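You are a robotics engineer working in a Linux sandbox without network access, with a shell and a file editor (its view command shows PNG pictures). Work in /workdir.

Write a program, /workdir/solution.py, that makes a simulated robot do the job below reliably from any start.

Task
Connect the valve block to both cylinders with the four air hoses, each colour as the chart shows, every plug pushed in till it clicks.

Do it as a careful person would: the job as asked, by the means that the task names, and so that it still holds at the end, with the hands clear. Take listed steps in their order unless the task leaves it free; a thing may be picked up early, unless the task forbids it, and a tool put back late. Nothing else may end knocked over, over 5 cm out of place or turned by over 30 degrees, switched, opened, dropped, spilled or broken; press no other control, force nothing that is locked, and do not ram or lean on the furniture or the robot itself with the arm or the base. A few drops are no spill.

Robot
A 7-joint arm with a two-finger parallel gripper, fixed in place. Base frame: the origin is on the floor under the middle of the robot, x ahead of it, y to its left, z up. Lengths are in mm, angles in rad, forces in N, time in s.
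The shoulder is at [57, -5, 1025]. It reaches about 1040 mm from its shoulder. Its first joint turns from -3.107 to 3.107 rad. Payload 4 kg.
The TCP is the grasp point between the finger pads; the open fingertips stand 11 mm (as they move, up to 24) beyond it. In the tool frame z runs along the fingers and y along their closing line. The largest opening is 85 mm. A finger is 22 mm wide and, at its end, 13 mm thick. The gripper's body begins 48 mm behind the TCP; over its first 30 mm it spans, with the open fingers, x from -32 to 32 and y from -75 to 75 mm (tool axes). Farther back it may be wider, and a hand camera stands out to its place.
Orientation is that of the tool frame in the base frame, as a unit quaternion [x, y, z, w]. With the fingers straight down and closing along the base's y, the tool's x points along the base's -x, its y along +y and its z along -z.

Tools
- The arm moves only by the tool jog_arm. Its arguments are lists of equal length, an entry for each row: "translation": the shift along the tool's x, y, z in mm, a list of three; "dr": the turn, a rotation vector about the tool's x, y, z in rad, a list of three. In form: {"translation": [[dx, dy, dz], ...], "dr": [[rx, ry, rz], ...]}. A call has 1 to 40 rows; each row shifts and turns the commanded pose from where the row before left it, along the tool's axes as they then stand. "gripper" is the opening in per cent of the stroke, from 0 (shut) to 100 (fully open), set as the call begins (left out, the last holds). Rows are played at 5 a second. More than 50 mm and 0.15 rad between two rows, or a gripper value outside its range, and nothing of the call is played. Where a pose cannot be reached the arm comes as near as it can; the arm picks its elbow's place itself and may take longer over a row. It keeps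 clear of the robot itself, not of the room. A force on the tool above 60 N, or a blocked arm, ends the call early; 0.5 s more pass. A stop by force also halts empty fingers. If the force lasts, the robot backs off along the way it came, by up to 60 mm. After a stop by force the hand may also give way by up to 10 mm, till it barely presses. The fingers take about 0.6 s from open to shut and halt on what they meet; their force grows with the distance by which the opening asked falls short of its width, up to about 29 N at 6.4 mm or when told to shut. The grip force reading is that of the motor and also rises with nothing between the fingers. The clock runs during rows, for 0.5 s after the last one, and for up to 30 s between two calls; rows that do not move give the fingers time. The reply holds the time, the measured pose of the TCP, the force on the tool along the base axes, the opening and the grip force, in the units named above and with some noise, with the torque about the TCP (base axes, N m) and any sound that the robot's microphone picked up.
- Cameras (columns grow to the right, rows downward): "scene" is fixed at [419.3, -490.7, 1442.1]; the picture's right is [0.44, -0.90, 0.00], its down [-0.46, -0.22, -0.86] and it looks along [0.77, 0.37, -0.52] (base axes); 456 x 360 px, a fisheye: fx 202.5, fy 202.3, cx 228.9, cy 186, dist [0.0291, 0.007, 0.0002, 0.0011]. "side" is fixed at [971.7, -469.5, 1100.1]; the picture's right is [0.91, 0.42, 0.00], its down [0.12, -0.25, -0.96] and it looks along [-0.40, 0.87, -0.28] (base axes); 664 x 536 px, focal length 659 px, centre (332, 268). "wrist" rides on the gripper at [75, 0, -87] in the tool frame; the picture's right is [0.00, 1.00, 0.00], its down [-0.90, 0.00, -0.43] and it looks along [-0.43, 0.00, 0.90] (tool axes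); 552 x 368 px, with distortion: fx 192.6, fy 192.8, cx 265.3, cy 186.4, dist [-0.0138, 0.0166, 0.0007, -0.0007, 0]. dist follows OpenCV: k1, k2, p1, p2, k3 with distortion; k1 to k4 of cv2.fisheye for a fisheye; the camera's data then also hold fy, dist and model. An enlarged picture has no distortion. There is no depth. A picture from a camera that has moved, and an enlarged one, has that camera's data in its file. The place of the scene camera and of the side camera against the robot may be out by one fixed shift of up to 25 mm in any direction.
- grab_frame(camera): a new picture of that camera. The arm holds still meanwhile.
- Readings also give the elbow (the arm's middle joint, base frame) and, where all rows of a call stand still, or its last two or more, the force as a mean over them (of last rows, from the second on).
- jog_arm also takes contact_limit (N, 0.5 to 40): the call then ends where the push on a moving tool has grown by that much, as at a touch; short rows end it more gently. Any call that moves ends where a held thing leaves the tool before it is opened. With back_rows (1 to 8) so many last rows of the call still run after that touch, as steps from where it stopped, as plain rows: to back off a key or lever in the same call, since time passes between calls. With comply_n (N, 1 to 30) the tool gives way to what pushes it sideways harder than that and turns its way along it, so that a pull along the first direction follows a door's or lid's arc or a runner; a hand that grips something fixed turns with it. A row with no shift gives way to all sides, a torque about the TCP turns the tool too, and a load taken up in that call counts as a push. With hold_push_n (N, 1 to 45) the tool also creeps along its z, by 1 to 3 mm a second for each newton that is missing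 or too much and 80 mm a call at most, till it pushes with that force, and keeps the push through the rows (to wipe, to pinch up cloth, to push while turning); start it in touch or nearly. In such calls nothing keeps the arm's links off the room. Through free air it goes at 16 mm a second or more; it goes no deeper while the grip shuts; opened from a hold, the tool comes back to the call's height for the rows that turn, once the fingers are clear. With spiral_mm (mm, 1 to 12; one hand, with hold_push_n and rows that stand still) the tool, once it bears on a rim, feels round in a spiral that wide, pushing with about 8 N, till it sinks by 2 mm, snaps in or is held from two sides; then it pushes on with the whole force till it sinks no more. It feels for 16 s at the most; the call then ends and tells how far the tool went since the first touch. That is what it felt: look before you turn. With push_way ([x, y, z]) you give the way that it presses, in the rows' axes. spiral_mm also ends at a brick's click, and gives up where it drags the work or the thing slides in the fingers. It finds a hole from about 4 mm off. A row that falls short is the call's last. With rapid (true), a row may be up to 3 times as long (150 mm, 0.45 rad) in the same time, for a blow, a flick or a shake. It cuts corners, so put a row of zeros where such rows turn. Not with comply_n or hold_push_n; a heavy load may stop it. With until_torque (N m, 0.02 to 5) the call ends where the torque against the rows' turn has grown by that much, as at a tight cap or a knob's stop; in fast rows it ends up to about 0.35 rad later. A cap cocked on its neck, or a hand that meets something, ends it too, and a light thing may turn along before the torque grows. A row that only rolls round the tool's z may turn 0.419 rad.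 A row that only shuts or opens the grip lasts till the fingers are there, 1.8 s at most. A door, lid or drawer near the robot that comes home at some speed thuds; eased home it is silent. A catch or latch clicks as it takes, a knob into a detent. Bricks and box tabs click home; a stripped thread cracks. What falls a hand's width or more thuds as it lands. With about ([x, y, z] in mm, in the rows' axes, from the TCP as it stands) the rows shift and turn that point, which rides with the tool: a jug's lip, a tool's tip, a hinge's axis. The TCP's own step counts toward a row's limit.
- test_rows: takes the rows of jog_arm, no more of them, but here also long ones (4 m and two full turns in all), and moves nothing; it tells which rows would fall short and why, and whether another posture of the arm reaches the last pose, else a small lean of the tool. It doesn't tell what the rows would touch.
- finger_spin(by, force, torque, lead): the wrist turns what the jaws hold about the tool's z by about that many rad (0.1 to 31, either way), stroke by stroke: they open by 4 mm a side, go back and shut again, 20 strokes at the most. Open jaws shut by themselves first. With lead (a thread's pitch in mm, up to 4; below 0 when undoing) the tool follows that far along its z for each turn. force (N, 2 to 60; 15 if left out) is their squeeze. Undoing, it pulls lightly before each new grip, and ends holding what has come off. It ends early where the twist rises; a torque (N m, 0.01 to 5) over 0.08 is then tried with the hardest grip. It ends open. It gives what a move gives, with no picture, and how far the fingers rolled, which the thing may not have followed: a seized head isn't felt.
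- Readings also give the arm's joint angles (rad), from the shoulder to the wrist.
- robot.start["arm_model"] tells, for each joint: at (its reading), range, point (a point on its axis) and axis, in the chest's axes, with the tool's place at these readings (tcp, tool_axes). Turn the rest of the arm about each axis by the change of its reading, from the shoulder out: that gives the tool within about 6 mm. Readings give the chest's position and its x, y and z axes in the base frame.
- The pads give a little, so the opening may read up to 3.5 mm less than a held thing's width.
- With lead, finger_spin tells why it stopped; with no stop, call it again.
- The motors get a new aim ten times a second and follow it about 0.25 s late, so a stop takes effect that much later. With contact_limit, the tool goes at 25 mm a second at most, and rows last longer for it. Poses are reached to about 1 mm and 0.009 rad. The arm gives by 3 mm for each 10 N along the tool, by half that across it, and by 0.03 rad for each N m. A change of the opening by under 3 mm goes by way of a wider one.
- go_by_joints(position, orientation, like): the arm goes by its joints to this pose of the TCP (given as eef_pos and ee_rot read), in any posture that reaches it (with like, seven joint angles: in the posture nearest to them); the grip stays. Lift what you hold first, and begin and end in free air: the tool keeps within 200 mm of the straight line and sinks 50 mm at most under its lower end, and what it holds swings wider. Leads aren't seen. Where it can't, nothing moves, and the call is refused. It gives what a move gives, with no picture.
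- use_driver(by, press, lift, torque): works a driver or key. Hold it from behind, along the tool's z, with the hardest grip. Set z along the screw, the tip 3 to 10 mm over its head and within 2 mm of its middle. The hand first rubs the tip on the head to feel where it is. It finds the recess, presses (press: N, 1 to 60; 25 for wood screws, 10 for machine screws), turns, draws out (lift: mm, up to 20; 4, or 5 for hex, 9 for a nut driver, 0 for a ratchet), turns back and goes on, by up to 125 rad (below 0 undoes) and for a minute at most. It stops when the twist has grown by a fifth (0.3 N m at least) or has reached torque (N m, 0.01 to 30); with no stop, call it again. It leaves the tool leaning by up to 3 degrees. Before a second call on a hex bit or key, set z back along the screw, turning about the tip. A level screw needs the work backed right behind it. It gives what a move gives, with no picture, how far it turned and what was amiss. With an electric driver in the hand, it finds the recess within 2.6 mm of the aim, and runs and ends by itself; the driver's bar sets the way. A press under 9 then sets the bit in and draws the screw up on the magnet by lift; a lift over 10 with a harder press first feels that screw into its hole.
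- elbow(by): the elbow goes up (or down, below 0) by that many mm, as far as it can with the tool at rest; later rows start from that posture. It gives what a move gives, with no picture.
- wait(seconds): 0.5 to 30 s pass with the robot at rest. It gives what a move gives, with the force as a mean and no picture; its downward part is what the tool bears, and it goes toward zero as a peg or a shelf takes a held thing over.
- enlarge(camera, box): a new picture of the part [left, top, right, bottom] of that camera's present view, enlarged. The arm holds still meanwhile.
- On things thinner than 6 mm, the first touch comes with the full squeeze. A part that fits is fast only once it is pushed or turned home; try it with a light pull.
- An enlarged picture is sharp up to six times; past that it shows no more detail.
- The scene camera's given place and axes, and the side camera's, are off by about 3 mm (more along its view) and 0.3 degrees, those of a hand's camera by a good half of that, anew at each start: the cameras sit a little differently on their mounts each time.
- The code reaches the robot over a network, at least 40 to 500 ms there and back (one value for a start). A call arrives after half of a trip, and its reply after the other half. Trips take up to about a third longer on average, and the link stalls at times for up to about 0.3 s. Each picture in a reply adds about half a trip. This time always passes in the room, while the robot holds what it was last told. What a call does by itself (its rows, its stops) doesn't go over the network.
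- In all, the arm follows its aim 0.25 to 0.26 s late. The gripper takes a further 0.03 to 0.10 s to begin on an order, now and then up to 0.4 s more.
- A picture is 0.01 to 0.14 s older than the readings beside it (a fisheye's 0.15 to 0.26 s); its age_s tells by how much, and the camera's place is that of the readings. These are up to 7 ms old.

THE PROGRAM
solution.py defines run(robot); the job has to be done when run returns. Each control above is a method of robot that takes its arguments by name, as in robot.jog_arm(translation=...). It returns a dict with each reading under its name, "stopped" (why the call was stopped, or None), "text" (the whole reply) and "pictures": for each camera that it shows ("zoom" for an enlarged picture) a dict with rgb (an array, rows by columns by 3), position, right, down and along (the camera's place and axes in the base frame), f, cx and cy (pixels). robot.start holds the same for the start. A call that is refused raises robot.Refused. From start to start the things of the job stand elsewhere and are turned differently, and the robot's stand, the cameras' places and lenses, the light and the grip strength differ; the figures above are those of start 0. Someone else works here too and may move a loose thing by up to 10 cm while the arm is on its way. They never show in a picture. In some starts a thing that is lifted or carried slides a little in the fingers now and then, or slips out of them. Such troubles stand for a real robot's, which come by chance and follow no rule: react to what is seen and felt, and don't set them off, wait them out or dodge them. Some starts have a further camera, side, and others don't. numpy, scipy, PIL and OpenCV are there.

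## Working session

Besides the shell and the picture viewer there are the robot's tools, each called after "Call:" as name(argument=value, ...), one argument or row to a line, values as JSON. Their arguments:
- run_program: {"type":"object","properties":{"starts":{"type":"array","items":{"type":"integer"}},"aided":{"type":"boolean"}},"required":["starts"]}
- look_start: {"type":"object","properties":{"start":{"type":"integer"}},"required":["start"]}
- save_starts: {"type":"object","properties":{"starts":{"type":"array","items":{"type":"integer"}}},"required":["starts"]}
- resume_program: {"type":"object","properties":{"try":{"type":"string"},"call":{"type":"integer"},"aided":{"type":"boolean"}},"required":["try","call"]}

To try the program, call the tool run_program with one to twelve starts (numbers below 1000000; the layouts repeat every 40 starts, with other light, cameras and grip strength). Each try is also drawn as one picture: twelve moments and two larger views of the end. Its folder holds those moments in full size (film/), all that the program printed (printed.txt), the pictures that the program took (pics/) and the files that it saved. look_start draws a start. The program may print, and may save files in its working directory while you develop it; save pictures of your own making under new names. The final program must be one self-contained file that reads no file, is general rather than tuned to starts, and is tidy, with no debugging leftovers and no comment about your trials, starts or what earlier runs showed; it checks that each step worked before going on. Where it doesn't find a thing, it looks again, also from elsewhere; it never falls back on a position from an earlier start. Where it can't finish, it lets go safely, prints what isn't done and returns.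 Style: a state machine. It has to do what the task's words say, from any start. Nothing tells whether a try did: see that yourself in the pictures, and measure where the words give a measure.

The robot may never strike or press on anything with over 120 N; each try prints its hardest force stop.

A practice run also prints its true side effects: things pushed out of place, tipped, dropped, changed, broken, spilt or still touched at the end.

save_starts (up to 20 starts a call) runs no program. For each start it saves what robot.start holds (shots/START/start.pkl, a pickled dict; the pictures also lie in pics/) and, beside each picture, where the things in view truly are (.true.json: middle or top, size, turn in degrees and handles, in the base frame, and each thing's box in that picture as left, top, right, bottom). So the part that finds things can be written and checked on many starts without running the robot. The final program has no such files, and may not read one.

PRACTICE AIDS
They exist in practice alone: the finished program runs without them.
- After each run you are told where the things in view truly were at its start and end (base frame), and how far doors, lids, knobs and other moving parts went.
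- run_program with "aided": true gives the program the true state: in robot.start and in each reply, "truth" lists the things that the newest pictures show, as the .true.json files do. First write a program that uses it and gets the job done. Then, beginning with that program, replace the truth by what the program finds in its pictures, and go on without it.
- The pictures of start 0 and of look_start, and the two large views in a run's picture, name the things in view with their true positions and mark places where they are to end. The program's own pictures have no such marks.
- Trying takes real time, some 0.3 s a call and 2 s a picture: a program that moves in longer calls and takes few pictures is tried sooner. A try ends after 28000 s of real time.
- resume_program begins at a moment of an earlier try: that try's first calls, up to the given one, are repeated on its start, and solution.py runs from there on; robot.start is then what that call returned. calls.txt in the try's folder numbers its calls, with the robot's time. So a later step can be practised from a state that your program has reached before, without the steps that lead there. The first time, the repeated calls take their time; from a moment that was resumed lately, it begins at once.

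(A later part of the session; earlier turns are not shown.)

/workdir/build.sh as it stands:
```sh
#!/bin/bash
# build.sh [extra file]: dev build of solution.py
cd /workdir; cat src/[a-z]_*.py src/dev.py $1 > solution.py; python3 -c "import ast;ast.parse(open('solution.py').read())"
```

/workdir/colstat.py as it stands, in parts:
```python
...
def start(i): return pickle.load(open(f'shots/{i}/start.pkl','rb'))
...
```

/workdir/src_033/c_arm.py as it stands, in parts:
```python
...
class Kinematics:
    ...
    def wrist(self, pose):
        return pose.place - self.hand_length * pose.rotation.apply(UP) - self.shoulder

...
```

```bash
cd /workdir && sed -n 300,600p src/e_job.py
```

```text
        arm, rail, w0 = self.arm, self.rail, PORT_W[self.tether()]
        course = rail.local([place for place, _ in self.bench.course(self.colour, self.tether())])
        u, w, _ = course[np.argmax(course[:, 0] < LANE_U[0])]
        paths = {side: [(u, w), (u, w0 + side * 220), (LAY_U, w0 + side * 375)] for side in (1, -1)}

        def cost(side):
            track = np.linspace(paths[side][:2], paths[side][1:], 8).reshape(-1, 2)
            places = rail.world([[*place, 0] for place in track])
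            return (0.5 * np.mean(self.bench.distance_to_clutter(places, self.colour) < 25)
                    + 9 * (abs(paths[side][2][1]) > LANE_W) + self.sweeps[self.colour, side])

        side = min(paths, key=cost)
        self.sweeps[self.colour, side] += 1
        self.expected[self.colour] = [paths[side][2][1]]
        poses = [arm.nearest_turn(self.pose_at(u, w, 26.5, np.pi)) for u, w in paths[side]]
        self.travel(self.at_height(poses[0], 200))
        arm.move(poses[0].shifted(50 * UP), gripper=100 * 30 / FULL_GAP)
        if arm.move(poses[0], step=4, contact_limit=4) or arm.tcp[2] < poses[0].place[2] + 3:
            arm.move(*poses[1:], step=10, contact_limit=8)
        return State.LET_GO

    def examine(self):
        """Look at the plug from close above, and decide how to take it."""
        arm, bench, plug = self.arm, self.bench, self.plug
        for _ in range(3):
            hover = Pose(plug.at(10), heading_of(plug.axis))
            heights = np.arange(HOVER_H, VIEW_H, 10)
            h = next((h for h in heights if bench.room(self.at_height(hover, h), FULL_GAP) > 15), VIEW_H)
            hover, _ = self.swings(self.at_height(hover, h))
            arm.move(self.at_height(hover, max(h, arm.pose.place[2] - self.rail.table - 100)), hover, rest=2)
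            picture = arm.zoom(plug.at(-5), 2.8, "plug")
            scores = bench.loose_scores(picture, self.table)
            bench.update(picture, scores)
            seen = sorted(bench.plugs[self.colour], key=lambda other: np.linalg.norm(other.place - plug.place))[:1]
            seen.append(bench.hidden_plug(self.colour, self.tether()))
            near = next((other for other in seen if other and picture.holds(picture.project(other.place), 10)),
                        Plug(self.colour, plug.place, plug.axis, hidden=True))
            moved = np.linalg.norm(near.place - plug.place) > 25 or near.axis @ plug.axis < 0.8
            plug = near
            if not moved:
                break
        if not plug.hidden:
            plug = fit_plug(picture, scores, plug, [3, 3, 4, 0.12, 0.15])
        trace("fit", near, plug)  #DEV
        note("plug", (len(_KEPT) - 1, plug.__dict__))  #DEV
        if plug.place[2] < self.rail.table + PLUG_RADIUS + 4:
            plug.place = picture.on_plane(picture.project(plug.place), self.rail.table + PLUG_RADIUS)[0]
        end = None if plug.hidden else bench.hidden_plug(self.colour, self.tether())
        options = [(grasp.cost + 3 * (other is end) + self.setback(grasp), other, grasp)
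                   for other in filter(None, (plug, end)) for grasp in bench.grasps(other)]
        if not options:
            return State.CHOOSE
        _, self.plug, self.hold = min(options, key=lambda option: option[0])
        trace("grasp", self.hold.pose, self.hold.gap, self.hold.width, self.hold.direct, self.hold.cost)  #DEV
        return State.GRASP

    def grasp(self):
        """Feel down to the plug, shut the fingers, and tell by their gap what they hold."""
        arm, hold = self.arm, self.hold
        self.vain[self.colour].append(hold)
        pose = self.swings(hold.pose)[0] if hold.direct else arm.nearest_turn(hold.pose)
        if abs(pose.heading - arm.pose.heading) > 0.5:
            self.rise(160)
        arm.move(self.at_height(pose, arm.pose.place[2] - self.rail.table), gripper=100 * hold.gap / FULL_GAP)
        if not arm.move(pose.shifted(50 * UP)) or not arm.settle(pose.shifted(22 * UP), 0.8):
            return State.LET_GO
        low = arm.pose.shifted(-22 * UP)
        if not (arm.move(low.shifted(7 * UP), step=4, contact_limit=4)
                and arm.move(low, step=2, rest=1, contact_limit=3)):
            arm.move(arm.pose.shifted(0.5 * UP), rest=1)
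        short = arm.tcp[2] - pose.place[2]
        if short > 8:
            return State.LET_GO
        arm.grip(0)
        if not hold.width - 3.8 < arm.gap < hold.width + 4:
            return State.LET_GO
        centred = arm.tool * [1, 0, 1]
        self.held = Plug(self.colour, (self.plug.place - arm.tcp) @ centred, self.plug.axis @ centred)
        if not hold.direct or short > 3.5 or arm.gap > hold.width + 0.6:
            return State.SHIFT
        self.misses = 0
        return State.HOIST if self.tether() is None else State.CARRY

    def shift(self):
        """Move a plug that lies badly to a free place nearby."""
        arm = self.arm
        pose = self.bench.free_place(self.plug, arm.pose, self.tether())
        trace("shift", pose)  #DEV
        if pose is None:
            return State.LET_GO
        start = arm.pose.shifted(-35 * self.plug.hidden * level(heading_of(self.plug.axis)))
        h = self.clear_height(start, pose, SHIFT_H, 2)
        if self.carried(arm.pose.shifted(8 * UP), self.at_height(start, h), self.at_height(pose, h),
                        step=12, turn=0.1, contact_limit=8):
            arm.move(arm.pose.at_height(pose.place[2]), step=3, contact_limit=3)
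        return State.LET_GO

    def hoist(self):
        """Lift the whole hose, turn it toward the rail, and lay it out with its far plug at the landing."""
        arm, rail = self.arm, self.rail
        start, (touchdown, end) = arm.pose, self.landing
        goal = self.stand_off(start.heading + self.swings(start)[1])
        u, w, _ = rail.local(start.place + 70 * level(start.heading))
        high = self.aloft(Pose(rail.world([np.clip(u, -140, -40), np.clip(w, -420, 420), 0]), start.heading), HANG_H)
        heading = self.aloft(Pose(touchdown, goal.heading), HANG_H).heading
        over = self.aloft(Pose(touchdown + HANG_BACK * level(heading), heading), HANG_H)
        across = [self.aloft(high.toward(over, part), HANG_H) for part in (0.25, 0.5, 0.75, 1)]
        down = [self.aloft(over.toward(goal, np.sin(angle)), CARRY_H + 340 * np.cos(angle))
                for angle in np.linspace(0, np.pi / 2, 7)]
        self.bench.forget(self.colour)
        self.expected[self.colour] = [w]
        if not self.carried(start.shifted(30 * UP), start.toward(high, 0.3).at_height(rail.table + 150), high, step=20):
            return State.LET_GO
        self.expected[self.colour] = [rail.local(end)[1]]
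        if self.carried(*across, step=18, turn=0.1, rest=4) and self.carried(*down, step=18):
            return State.AIM
        return State.LET_GO

    def carry(self):
        """Bring the second plug of a hose to its port."""
        arm = self.arm
        start = arm.pose
        goal = self.stand_off(start.heading + self.swings(start)[1])
        over = self.at_height(goal.shifted(-15 * self.rail.axes[:, 0]), CARRY_H)
        h = self.clear_height(start, over, CARRY_H, 10)
        self.bench.forget(self.colour)
        self.expected[self.colour] = [PORT_W[self.port]]
        path = start.shifted(30 * UP), self.at_height(start.toward(over, 0.1), h), self.at_height(over, h), over
        if not self.carried(*path, step=20, turn=0.1, contact_limit=7):
            return State.LET_GO
        return State.PUT_DOWN if arm.reply["stopped"] else State.AIM

    def aim(self):
        """Hold the plug level before its port, look at both, and line them up."""
        arm, rail = self.arm, self.rail
        inward = rail.axes[:, 0]

        def presenting(mouth, distance):
            pitch = np.clip(np.arcsin(self.held.axis[2]), -0.04, 0.45)
            pose = Pose(mouth, self.stand_off(arm.pose.heading).heading, lean_toward(rail.heading, pitch))
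            return pose.shifted(-distance * inward - pose.rotation.apply(self.held.at(PLUG_TIP)))

        for _ in range(3):
            if not self.carried(presenting(rail.ports[self.port], STAND_OFF), step=15, rest=3):
                return State.LET_GO
            tip = self.held.at(PLUG_TIP)
            picture = self.look_at_hold()
            x, _, z = self.held.place
            if self.held.misfit > 0.55 or not (-9 < x < 5 and z < 23 and -0.14 < self.held.axis[2] < 0.5):
                return State.PUT_DOWN
            if np.linalg.norm(self.held.at(PLUG_TIP) - tip) < 1.8:
                break
        self.mouth = rail.ports[self.port]
        bores = find_bores(picture, self.table, rail, 4.0)
        if self.port in bores:
            ray = picture.rays(bores[self.port])[0]
            self.mouth = picture.origin + ray * (ray @ (self.mouth - picture.origin))
        arm.settle(presenting(self.mouth + AIM_ABOVE[self.misses] * UP, 4.0), 0.6)
        self.found_in_port = False
        return State.PUSH if arm.gap > SLEEVE_GAP else State.LET_GO

    def push(self):
        """Push the plug in till it clicks, rocking it so that it doesn't jam."""
        arm, inward = self.arm, self.rail.axes[:, 0]
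        if self.depth() < ENTERED:
            arm.move(arm.pose.shifted((9 - self.depth()) * inward), step=2.5, rest=2, contact_limit=10)
        trace("depth", self.depth())  #DEV
        if self.depth() < ENTERED:
            return State.BACK_OUT
        for force in PUSH_FORCES:
            if not arm.clicked and arm.gap > SLEEVE_GAP:
                arm.bear(inward, force, self.held.place)
        trace("pull", self.depth(), arm.force @ inward, arm.clicked)  #DEV
        return State.RELEASE if arm.clicked else State.TUG

    def tug(self):
        """Try a plug that hasn't clicked with a light pull: one that was found in its port may already be home."""
        arm, inward, deepest = self.arm, self.rail.axes[:, 0], self.depth()
        for _ in range(2):
            arm.bear(-inward, TUG_FORCE)
        holds = deepest - self.depth() < 5 and arm.force @ inward > 0.75 * TUG_FORCE
        trace("MISS tug", deepest, self.depth(), arm.force @ inward, self.found_in_port, holds)  #DEV
        if self.depth() < ENTERED or (self.found_in_port and not holds):
            return State.BACK_OUT
        arm.bear(inward, PUSH_FORCES[0])
        if arm.clicked or self.found_in_port:
            return State.RELEASE
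        arm.bear(inward, 1)
        self.doubtful.add(self.port)
        return State.LET_GO

    def release(self):
        """Take the load off a plug that is home, and note it."""
        self.arm.bear(self.rail.axes[:, 0], 2)
        self.bench.seated[self.port], self.vain[self.colour] = self.colour, []
        return State.LET_GO

    def back_out(self):
        """Draw back a plug that hasn't gone in, to aim it anew."""
        arm = self.arm
        trace("MISS", self.depth(), arm.force @ self.rail.axes)  #DEV
        back = max(STAND_OFF + self.depth(), 0) * self.rail.axes[:, 0]
        if not arm.move(arm.pose.shifted(-back), step=3, contact_limit=16) or arm.gap < SLEEVE_GAP:
            self.doubtful.add(self.port)
            return State.LET_GO
        self.misses += 1
        return State.AIM if self.misses < len(AIM_ABOVE) else State.PUT_DOWN

    def put_down(self):
        """Lay a badly held plug on the table, to take it anew."""
        arm = self.arm
        plug = Plug(self.colour, arm.tcp + arm.tool @ self.held.place, arm.tool @ self.held.axis)
        pose = self.bench.free_place(plug, arm.pose, self.tether())
        if pose:
            self.expected[self.colour] = [self.rail.local(pose.place)[1]]
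            pose = pose.at_height(max(pose.place[2], self.rail.table + 25))
            if self.carried(self.at_height(arm.pose, 80), self.at_height(pose, 80), pose.shifted(20 * UP), step=15):
                arm.move(pose, step=3, contact_limit=3)
        return State.LET_GO

    def let_go(self):
        """Open the fingers a little, lift them away, and open them wide so that nothing hangs on."""
        arm = self.arm
        arm.grip(max(arm.gap + 11, 16))
        arm.move(self.kinematics.within_reach(arm.pose.shifted(45 * UP)), step=15)
        arm.grip(next((gap for gap in (FULL_GAP, 60, 40) if self.bench.room(arm.pose, gap) > 5), arm.gap))
        return State.CHOOSE

    def inspect(self):
        """Look whether each plug that has clicked is still home, and whether a doubtful one sticks in its port."""
        arm, rail, seated = self.arm, self.rail, self.bench.seated
        colours = {port: colour for colour, ports in self.wiring.items() for port in ports}
        self.confirmed = set()
        for group in ((0, 1), (2, 3, 4, 5), (6, 7)):
            ports, w = [port for port in group if port in seated or port in self.doubtful], PORT_W[list(group)].mean()
            if not ports:
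                continue
            self.travel(arm.nearest_turn(self.pose_at(-50, w, 190, np.pi)))
            picture = arm.zoom(rail.world([-15, w, PORT_H]), 3.0, "seat")
            scores = colour_scores(picture.rgb, self.table)
            for port in ports:
                plug = plug_in_port(picture, scores, rail, port, colours[port])
                trace("seat", port, plug)  #DEV
                if plug and port in seated and rail.local(plug.at(SLEEVE_FRONT))[0] > -SEATED_GAP:
                    self.confirmed.add(port)
                    continue
                seated.pop(port, None)
                self.doubtful.discard(port)
                if plug and self.tries[plug.colour] < MOST_TRIES:
                    self.colour, self.port, self.plug = plug.colour, port, plug
                    return State.REGRASP
        return State.CHOOSE if self.to_do() else State.PARK

    def regrasp(self):
        """Take hold of a plug that sticks half in its port."""
        arm = self.arm
        self.tries[self.colour] += 3
        pose = arm.nearest_turn(Pose(self.plug.at(-2) + HOLD_DEPTH * UP, self.rail.heading))
        self.travel(self.at_height(pose, 200))
        arm.move(pose.shifted(35 * UP), gripper=100 * 25 / FULL_GAP)
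        arm.settle(pose.shifted(28 * UP), 0.8)
        if arm.move(arm.pose.shifted(-28 * UP), step=4, rest=1, contact_limit=4):
            arm.grip(0)
        if not 11 < arm.gap < 16.5:
            self.doubtful.add(self.port)
            return State.LET_GO
        self.held = Plug(self.colour, (self.plug.place - arm.tcp) @ arm.tool, self.plug.axis @ arm.tool)
        self.mouth, self.misses = self.rail.ports[self.port], 0
        self.found_in_port = True
        return State.PUSH

    def park(self):
        """Leave the hand open and clear, and tell what isn't done."""
        if self.bench:
            self.arm.grip(self.arm.gap + 11)
            self.rise(VIEW_H)
        if not self.wiring:
            why = "the chart could not be read" if self.bench else "the ports were not found"
            print(f"Not done: no hose is connected, since {why}.")
            return State.DONE
        missing = [f"{colour} hose to {PORT_NAMES[port]}" for colour, ports in self.wiring.items()
                   for port in ports if port not in self.confirmed]
        print("Not done: " + ", ".join(missing) if missing else "All four hoses are connected as the chart shows.")
        print(list(self.tries.values()))  #DEV
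        return State.DONE


def run(robot):
    Job(robot).run()
```

```bash
cd /workdir && cp solution.py tmp/final_035.py && ./build.sh && md5sum solution.py
```

```text
1d5a39ffcc2b9e99e759daddcfe98d71  solution.py
```

Call:
run_program(
  starts=[101],
)

```text
start 101: the program ran to its end; ended at 682 s after 324 calls; force stops 0; side effects: none; picture: runs/036_start101/film.png
truly, at the start (base frame, mm): red air hose middle [699.0, 228.0, 743.0]; red plug middle [574.0, 238.0, 747.0], turned -42.0 degrees; red plug middle [611.0, 204.0, 747.0], turned -42.0 degrees; blue air hose middle [225.0, 594.0, 743.0]; blue plug middle [115.0, 524.0, 747.0], turned -46.0 degrees; blue plug middle [150.0, 488.0, 747.0], turned -46.0 degrees; yellow air hose middle [370.0, 697.0, 744.0]; yellow plug middle [256.0, 635.0, 748.0], turned -50.0 degrees; yellow plug middle [287.0, 597.0, 747.0], turned -51.0 degrees; green air hose middle [882.0, 140.0, 743.0]; green plug middle [768.0, 76.0, 747.0], turned -50.0 degrees; green plug middle [801.0, 38.0, 747.0], turned -50.0 degrees
truly, at the end (base frame, mm): red air hose middle [310.0, 451.0, 763.0]; red plug middle [453.0, 452.0, 780.0], turned 135.0 degrees; red plug middle [387.0, 517.0, 780.0], turned 135.0 degrees; blue air hose middle [489.0, 256.0, 763.0]; blue plug middle [655.0, 249.0, 780.0], turned 135.0 degrees; blue plug middle [485.0, 419.0, 780.0], turned 135.0 degrees; yellow air hose middle [354.0, 394.0, 758.0]; yellow plug middle [518.0, 387.0, 780.0], turned 135.0 degrees; yellow plug middle [348.0, 557.0, 780.0], turned 136.0 degrees; green air hose middle [497.0, 242.0, 758.0]; green plug middle [551.0, 354.0, 780.0], turned 135.0 degrees; green plug middle [616.0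, 289.0, 780.0], turned 135.0 degrees; hose chart middle [665.0, 633.0, 873.0], turned -51.0 degrees
All four hoses are connected as the chart shows.
[3, 4, 2, 2]
```

```bash
cd /workdir && cat > solution.py <<'EOF'
import cv2
def run(robot):
    print(robot.start["text"])
    for cam in ("wrist","scene"):
        r=robot.grab_frame(camera=cam)
EOF
```

```text
(no output)
```

Call:
resume_program(
  try="035_start101",
  call=160,
)

```text
start 101: the program ran to its end; ended at 336 s after 2 calls; force stops 0; side effects: red lead a is still touched; yellow lead is still touched; picture: runs/037_start101/film.png
truly, at the start (base frame, mm): red air hose middle [699.0, 228.0, 743.0]; red plug middle [574.0, 238.0, 747.0], turned -42.0 degrees; red plug middle [611.0, 204.0, 747.0], turned -42.0 degrees; blue air hose middle [225.0, 594.0, 743.0]; blue plug middle [115.0, 524.0, 747.0], turned -46.0 degrees; blue plug middle [150.0, 488.0, 747.0], turned -46.0 degrees; yellow air hose middle [370.0, 697.0, 744.0]; yellow plug middle [256.0, 635.0, 748.0], turned -50.0 degrees; yellow plug middle [287.0, 597.0, 747.0], turned -51.0 degrees; green air hose middle [882.0, 140.0, 743.0]; green plug middle [768.0, 76.0, 747.0], turned -50.0 degrees; green plug middle [801.0, 38.0, 747.0], turned -50.0 degrees
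truly, at the end (base frame, mm): red air hose middle [292.0, 410.0, 762.0]; red plug middle [408.0, 311.0, 775.0], turned 106.0 degrees; red plug middle [387.0, 518.0, 780.0], turned 135.0 degrees; blue air hose middle [223.0, 597.0, 743.0]; blue plug middle [116.0, 524.0, 747.0], turned -46.0 degrees; blue plug middle [151.0, 488.0, 748.0], turned -45.0 degrees; yellow air hose middle [359.0, 385.0, 770.0]; yellow plug middle [517.0, 387.0, 780.0], turned 133.0 degrees; yellow plug middle [347.0, 557.0, 780.0], turned 136.0 degrees; green air hose middle [882.0, 140.0, 743.0]; green plug middle [768.0, 76.0, 747.0], turned -50.0 degrees; green plug middle [801.0, 38.0, 747.0], turned -50.0 degrees; hose chart middle [665.0, 633.0, 873.0], turned -51.0 degrees
t: 335.8
eef_pos: [392.3, 306.8, 792.2]
ee_rot: [-0.134, 0.99, 0.008, 0.038]
force: [5.6, 3.5, -0.7]
moment: [-0.01, -0.04, -0.02]
finger_gap: 14.8
grasp_force: 41.7
joint angles: [0.433, 0.714, -0.494, 1.883, 0.623, 0.628, 2.087]
elbow: [309.8, 107.0, 1344.9]
joints allow a turn about the tool's z of: [6.283, -1.396]
chest position: [0.1, 0.0, 1024.7]
chest axes: [[1.0, 0.0, -0.0001], [0.0, 1.0, -0.0001], [0.0001, 0.0001, 1.0]]
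```

```bash
cd /workdir && cat runs/037_start101/calls.txt | tail -8; cat runs/035_start101/pics/181_zoom.json; python3 - <<'EOF'
import cv2,numpy as np
ims=[cv2.imread('runs/035_start101/pics/%s_zoom.png'%k) for k in ('179','181','202','204','221','224','244','246')]
ims=[cv2.resize(i,(552,368)) for i in ims]+[cv2.resize(cv2.imread(sorted(__import__('glob').glob('runs/037_start101/pics/*wrist.png'))[-1]),(552,368))]
cv2.imwrite('tmp/s.png',np.vstack([np.hstack(ims[i:i+3]) for i in (0,3,6)]))
EOF
grep -n "==\|stopped\|contact" runs/036_start101/log.txt | sed -n 1,5p
```

```text
155 327.0 s jog_arm
156 328.3 s jog_arm
157 329.7 s jog_arm
158 331.3 s jog_arm
159 332.8 s jog_arm
160 335.8 s jog_arm
161 335.9 s grab_frame
162 336.2 s grab_frame
{"position": [330.4, 309.0, 933.5], "right": [-0.3782, 0.9257, -0.001], "down": [0.8369, 0.3423, 0.4272], "along": [0.3958, 0.1608, -0.9042], "f": 538.0, "cx": 277.7, "cy": 258.9, "age_s": 0.031}1:== FIND_RAIL None None
2:== MEASURE_PORTS None None
22:== READ_CHART None None
27:== SURVEY None None
36:== CHOOSE None None
```

View /workdir/tmp/s.png

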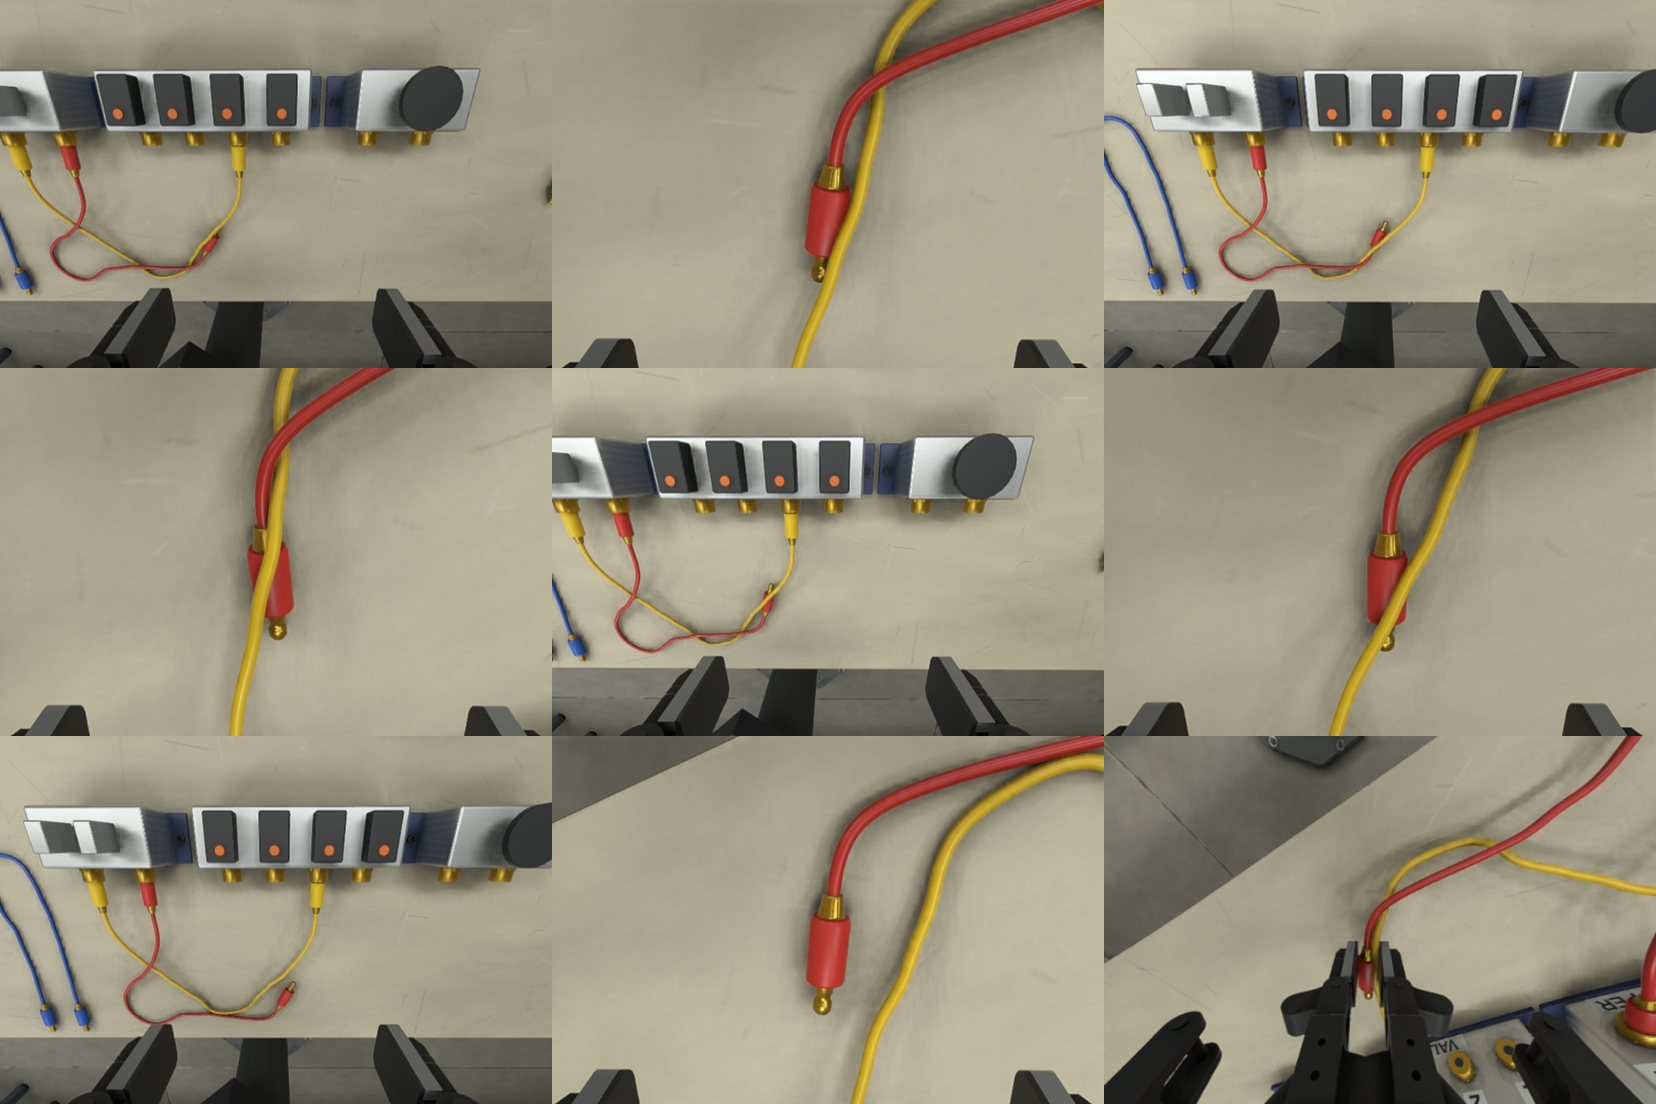

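```bash
cd /workdir && python3 - <<'EOF'
import numpy as np
def L(f): 
    r=[l.split() for l in open(f)]
    return np.diff([0]+[float(x[1]) for x in r]),[x[3] for x in r]
a,n=L('runs/035_start101/calls.txt'); b,_=L('runs/037_start101/calls.txt')
for i in range(160):
    if abs(a[i]-b[i])>0.25 or i>148: print(i+1,n[i],round(a[i],1),round(b[i],1))
EOF
grep -n "== GRASP" -A14 runs/036_start101/log.txt | cut -c1-230 | sed -n 75,150p
```

```text
13 jog_arm 2.7 3.0
27 jog_arm 2.3 2.6
28 jog_arm 1.0 2.3
37 jog_arm 1.9 1.6
47 jog_arm 2.2 1.9
80 jog_arm 1.4 1.7
97 jog_arm 3.3 2.5
98 go_by_joints 8.8 8.1
116 jog_arm 2.0 1.4
118 jog_arm 1.3 2.0
141 jog_arm 2.7 2.3
145 jog_arm 1.8 2.7
146 go_by_joints 7.3 8.0
150 enlarge 0.2 0.2
151 jog_arm 2.3 1.8
152 jog_arm 0.9 0.9
153 jog_arm 1.2 1.3
154 jog_arm 1.3 1.2
155 jog_arm 1.3 1.3
156 jog_arm 1.2 1.3
157 jog_arm 1.5 1.4
158 jog_arm 1.7 1.6
159 jog_arm 1.0 1.5
160 jog_arm 3.0 3.0
251-  282 move P([-66.2 -279.4 485.0] -49 l0.34)  err[0.2 0.4 0.4] F[-0.0 -0.2 -0.1] gap 14.5 q3 -0.4 q7 2.72 
252-  291 move P([-58.0 162.0 100.0] 0 l0.00)  err[0.5 0.7 -0.2] F[-0.0 0.3 -0.5] gap 14.5 q3 -0.5 q7 2.61 
253-== AIM red 1
254-  293 move P([-58.8 162.0 58.5] 0 l0.10)  err[1.6 1.1 0.7] F[0.6 0.0 -0.5] gap 14.5 q3 -0.4 q7 2.52 
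255-pic 030_held
--
289:== GRASP red 2
290-  340 move P([-131.7 21.8 105.0] -28 l0.08) {'gripper': np.float64(28.235294117647058)} err[0.2 0.3 0.4] F[0.0 -0.4 0.5] gap 23.3 q3 -0.6 q7 2.17 
291-  340 move P([-131.7 21.8 75.1] -28 l0.08)  err[-0.6 -0.3 0.0] F[-0.4 0.3 0.1] gap 23.3 q3 -0.6 q7 2.13 
292-  342 move P([-131.7 21.8 47.1] -28 l0.08)  err[0.5 -0.2 0.0] F[0.3 -0.1 -0.7] gap 23.3 q3 -0.5 q7 2.11 
293-  343 move P([-131.7 21.8 32.1] -28 l0.08) {'contact_limit': 4} err[-0.5 0.0 -0.3] F[-0.0 0.7 0.8] gap 23.3 q3 -0.5 q7 2.09 
294-  345 move P([-131.7 21.8 25.1] -28 l0.08) {'contact_limit': 3} err[0.1 1.0 1.8] F[0.0 -0.3 1.1] gap 24.2 q3 -0.5 q7 2.09 stopped in row 5: the force on the tool changed by as much as was asked; the commanded pose now lies on 
295-  346 move P([-130.9 22.5 27.4] -28 l0.07)  err[0.0 0.1 -0.3] F[-0.4 -0.4 0.9] gap 24.2 q3 -0.5 q7 2.09 
296-  348 move P([-130.9 22.5 27.4] -28 l0.07) {'gripper': 0.0} err[-0.1 0.0 0.4] F[-0.1 0.0 0.8] gap 14.6 q3 -0.5 q7 2.09 
297-== SHIFT red 2
298-shift P([-150.9 2.5 27.4] -28 l0.07)
299-  351 move P([-150.9 2.5 53.0] -28 l0.07) {'contact_limit': 8} err[-0.2 0.4 0.6] F[0.6 0.1 -0.2] gap 14.6 q3 -0.5 q7 2.13 
300-  353 move P([-150.9 2.5 27.4] -28 l0.07) {'contact_limit': 3} err[-0.5 0.2 0.8] F[0.6 0.0 0.6] gap 14.6 q3 -0.5 q7 2.09 
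301-== LET_GO red 2
302-  355 move P([-150.9 2.5 27.4] -28 l0.07) {'gripper': 30.117647058823533} err[-0.4 0.1 0.9] F[0.1 -0.1 -0.2] gap 25.1 q3 -0.5 q7 2.09 
303-  356 move P([-150.9 2.5 72.4] -28 l0.07)  err[-0.0 -0.6 0.9] F[0.6 -1.3 0.3] gap 25.1 q3 -0.5 q7 2.16 
--
317:== GRASP red 2
318-  377 move P([-155.1 7.5 105.0] -30 l0.10) {'gripper': np.float64(31.34138841491836)} err[-0.1 0.5 -0.6] F[0.3 -0.1 0.2] gap 26.8 q3 -0.5 q7 2.14 
319-  378 move P([-155.1 7.5 75.2] -30 l0.10)  err[-0.7 0.8 -0.9] F[-0.4 -0.4 0.7] gap 26.7 q3 -0.5 q7 2.09 
320-  379 move P([-155.1 7.5 47.2] -30 l0.10)  err[-0.0 0.8 0.1] F[-0.1 -0.2 -0.3] gap 26.7 q3 -0.5 q7 2.04 
321-  380 move P([-155.7 6.9 47.2] -30 l0.10)  err[0.5 0.6 -0.8] F[0.2 0.4 -0.1] gap 26.7 q3 -0.5 q7 2.04 
322-  382 move P([-155.9 7.4 48.0] -30 l0.10)  err[0.2 0.1 -0.6] F[0.2 -0.0 0.1] gap 26.7 q3 -0.5 q7 2.04 
323-  383 move P([-155.9 7.4 33.0] -30 l0.10) {'contact_limit': 4} err[-0.3 -0.1 -0.8] F[0.1 0.0 -0.2] gap 26.7 q3 -0.4 q7 2.03 
324-  385 move P([-155.9 7.4 26.0] -30 l0.10) {'contact_limit': 3} err[-1.1 0.3 -0.5] F[-0.6 0.3 0.3] gap 26.7 q3 -0.4 q7 2.02 
325-  386 move P([-155.9 7.4 26.0] -30 l0.10) {'gripper': 0.0} err[-1.0 0.4 -0.2] F[-0.0 0.1 0.0] gap 14.7 q3 -0.4 q7 2.02 
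326-== CARRY red 2
327-  394 move P([-73.0 69.0 100.0] 0 l0.00) {'contact_limit': 7} err[-0.3 0.2 0.1] F[-0.4 0.6 0.1] gap 14.7 q3 -0.7 q7 2.61 
328-== AIM red 2
329-  396 move P([-61.2 69.0 58.8] 0 l0.10)  err[-0.9 -0.4 -0.3] F[0.1 -0.0 -0.5] gap 14.7 q3 -0.6 q7 2.52 
330-pic 036_held
331-held [-2.3 1.8 18.8] [-99.6 -0.5 8.8] 0.24
--
367:== GRASP green 5
368-  433 move P([-44.2 -422.3 105.0] -185 l0.04) {'gripper': np.float64(34.11764705882353)} err[-0.6 -0.3 -0.4] F[0.8 -0.5 -0.8] gap 29.2 q3 0.0 q7 0.59 
369-  434 move P([-44.2 -422.3 74.7] -185 l0.02)  err[-0.5 0.7 0.4] F[-0.9 -0.8 -0.4] gap 29.2 q3 0.0 q7 0.58 
370-  436 move P([-44.2 -422.3 46.7] -185 l0.02)  err[0.1 0.1 -0.4] F[0.3 -0.3 -0.6] gap 29.2 q3 0.0 q7 0.58 
371-  437 move P([-44.2 -422.3 31.7] -185 l0.02) {'contact_limit': 4} err[-0.2 -0.1 0.2] F[0.8 -0.2 0.6] gap 29.2 q3 0.0 q7 0.58 
372-  439 move P([-44.2 -422.3 24.7] -185 l0.02) {'contact_limit': 3} err[-0.1 -0.0 0.7] F[0.2 0.1 0.3] gap 29.2 q3 0.0 q7 0.58 
373-  440 move P([-44.2 -422.3 24.7] -185 l0.02) {'gripper': 0.0} err[0.0 -0.0 0.9] F[-0.2 0.0 -0.0] gap 14.8 q3 0.0 q7 0.58 
374-== HOIST green 5
375-  446 move P([-113.9 -416.2 485.0] -185 l0.44)  err[0.0 -0.1 0.4] F[0.0 -0.7 -0.4] gap 14.8 q3 -0.0 q7 0.64 
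376-  454 move P([-20.0 -349.0 485.0] -360 l0.52)  err[1.1 -0.1 0.2] F[0.2 -0.1 -0.2] gap 15.0 q3 0.3 q7 -2.51 
377-  461 move P([-58.0 -69.0 100.0] -360 l0.00)  err[0.3 0.4 -0.2] F[-0.1 0.7 0.5] gap 15.0 q3 0.3 q7 -2.79 
378-== AIM green 5
379-  463 move P([-57.5 -69.0 58.6] -360 l0.03)  err[0.1 -0.7 0.0] F[-0.0 0.1 -0.3] gap 15.0 q3 0.3 q7 -2.78 
380-pic 040_held
381-held [-1.9 1.5 18.6] [-99.8 0.2 -6.5] 0.14
--
410:== GRASP green 6
411-  501 move P([-62.3 -159.0 105.0] -52 l0.10) {'gripper': np.float64(34.11764705882353)} err[0.1 -0.8 0.3] F[-0.3 -0.4 0.6] gap 28.7 q3 -0.4 q7 2.21 
412-  502 move P([-62.3 -159.0 75.2] -52 l0.10)  err[0.1 -0.4 0.2] F[0.2 -0.1 0.1] gap 28.7 q3 -0.4 q7 2.19 
413-  503 move P([-62.3 -159.0 47.2] -52 l0.10)  err[0.3 -0.5 0.3] F[0.2 -0.2 -0.7] gap 28.7 q3 -0.4 q7 2.17 
414-  505 move P([-62.3 -159.0 32.2] -52 l0.10) {'contact_limit': 4} err[-0.3 -0.2 0.1] F[0.8 -0.6 0.5] gap 28.7 q3 -0.4 q7 2.15 
415-  506 move P([-62.3 -159.0 25.2] -52 l0.10) {'contact_limit': 3} err[0.0 -0.2 0.9] F[0.4 0.4 0.0] gap 28.7 q3 -0.4 q7 2.15 
416-  508 move P([-62.3 -159.0 25.2] -52 l0.10) {'gripper': 0.0} err[0.1 -0.2 1.0] F[-0.0 0.0 0.0] gap 14.7 q3 -0.4 q7 2.15 
417-== CARRY green 6
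418-  514 move P([-73.0 -162.0 100.0] 0 l0.00) {'contact_limit': 7} err[0.6 0.3 0.9] F[0.5 1.2 -0.5] gap 14.7 q3 -0.8 q7 3.02 
419-== AIM green 6
420-  516 move P([-65.6 -162.0 59.2] 0 l0.10)  err[-0.5 0.4 0.4] F[0.4 -0.0 -0.4] gap 14.7 q3 -0.8 q7 2.93 
421-pic 044_held
422-held [-5.8 1.9 18.2] [-99.4 -0.7 10.8] 0.16
423-  518 move P([-65.7 -163.7 57.9] 0 l0.11)  err[-0.0 0.6 0.7] F[0.4 0.1 -0.3] gap 14.7 q3 -0.8 q7 2.93 
424-pic 045_held
--
456:== GRASP blue 3
457-  553 move P([-188.8 305.7 105.0] -179 l0.10) {'gripper': np.float64(34.11764705882353)} err[-0.6 -0.5 -0.0] F[-0.1 -0.5 1.3] gap 29.3 q3 -0.1 q7 -0.54 
458-  554 move P([-188.8 305.7 75.2] -179 l0.10)  err[-0.5 0.2 0.8] F[-0.1 -0.0 0.0] gap 29.8 q3 -0.1 q7 -0.54 
459-  556 move P([-188.8 305.7 47.2] -179 l0.10)  err[-0.9 -0.3 0.7] F[0.4 -0.0 -0.5] gap 29.8 q3 -0.1 q7 -0.54 
460-  557 move P([-188.0 305.2 46.6] -179 l0.10)  err[-0.2 -0.0 0.5] F[0.0 0.1 0.0] gap 29.2 q3 -0.1 q7 -0.54 
461-  558 move P([-188.0 305.2 31.6] -179 l0.10) {'contact_limit': 4} err[-0.3 -0.3 -0.1] F[-0.3 -0.3 -0.1] gap 29.7 q3 -0.1 q7 -0.54 
```

```bash
cd /workdir && python3 final.py && md5sum solution.py tmp/final_035.py && ls runs | sed 's/.*start//' | sort -n | uniq | tr '\n' ' '; ls shots | sort -n | tr '\n' ' '
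```

```text
used once: []
no docstring: ['__init__', 'project', '__init__', 'misses', '__init__', '__init__', '__init__', '__init__', 'run', 'cost']
['_RAIL', '_RAIL', '_RAIL', '_RAIL', '_RAIL'] 1483 lines
2901c28785713b7429666831a88f6427  solution.py
2901c28785713b7429666831a88f6427  tmp/final_035.py
0 1 2 3 4 5 6 7 8 9 10 11 12 13 14 15 16 17 18 19 20 21 22 23 24 25 26 27 28 29 30 31 32 33 34 35 36 37 38 39 40 41 42 43 44 45 46 47 48 49 50 51 52 53 54 55 56 57 58 59 60 61 62 63 64 65 66 67 68 69 70 71 72 73 74 75 76 77 78 79 80 89 91 94 96 101 104 110 0 1 2 3 4 5 6 7 8 9 10 11 12 13 14 15 16 17 18 19 20 21 22 23 24 25 26 27 28 29 30 31 32 33 34 35 36 37 38 39 
```

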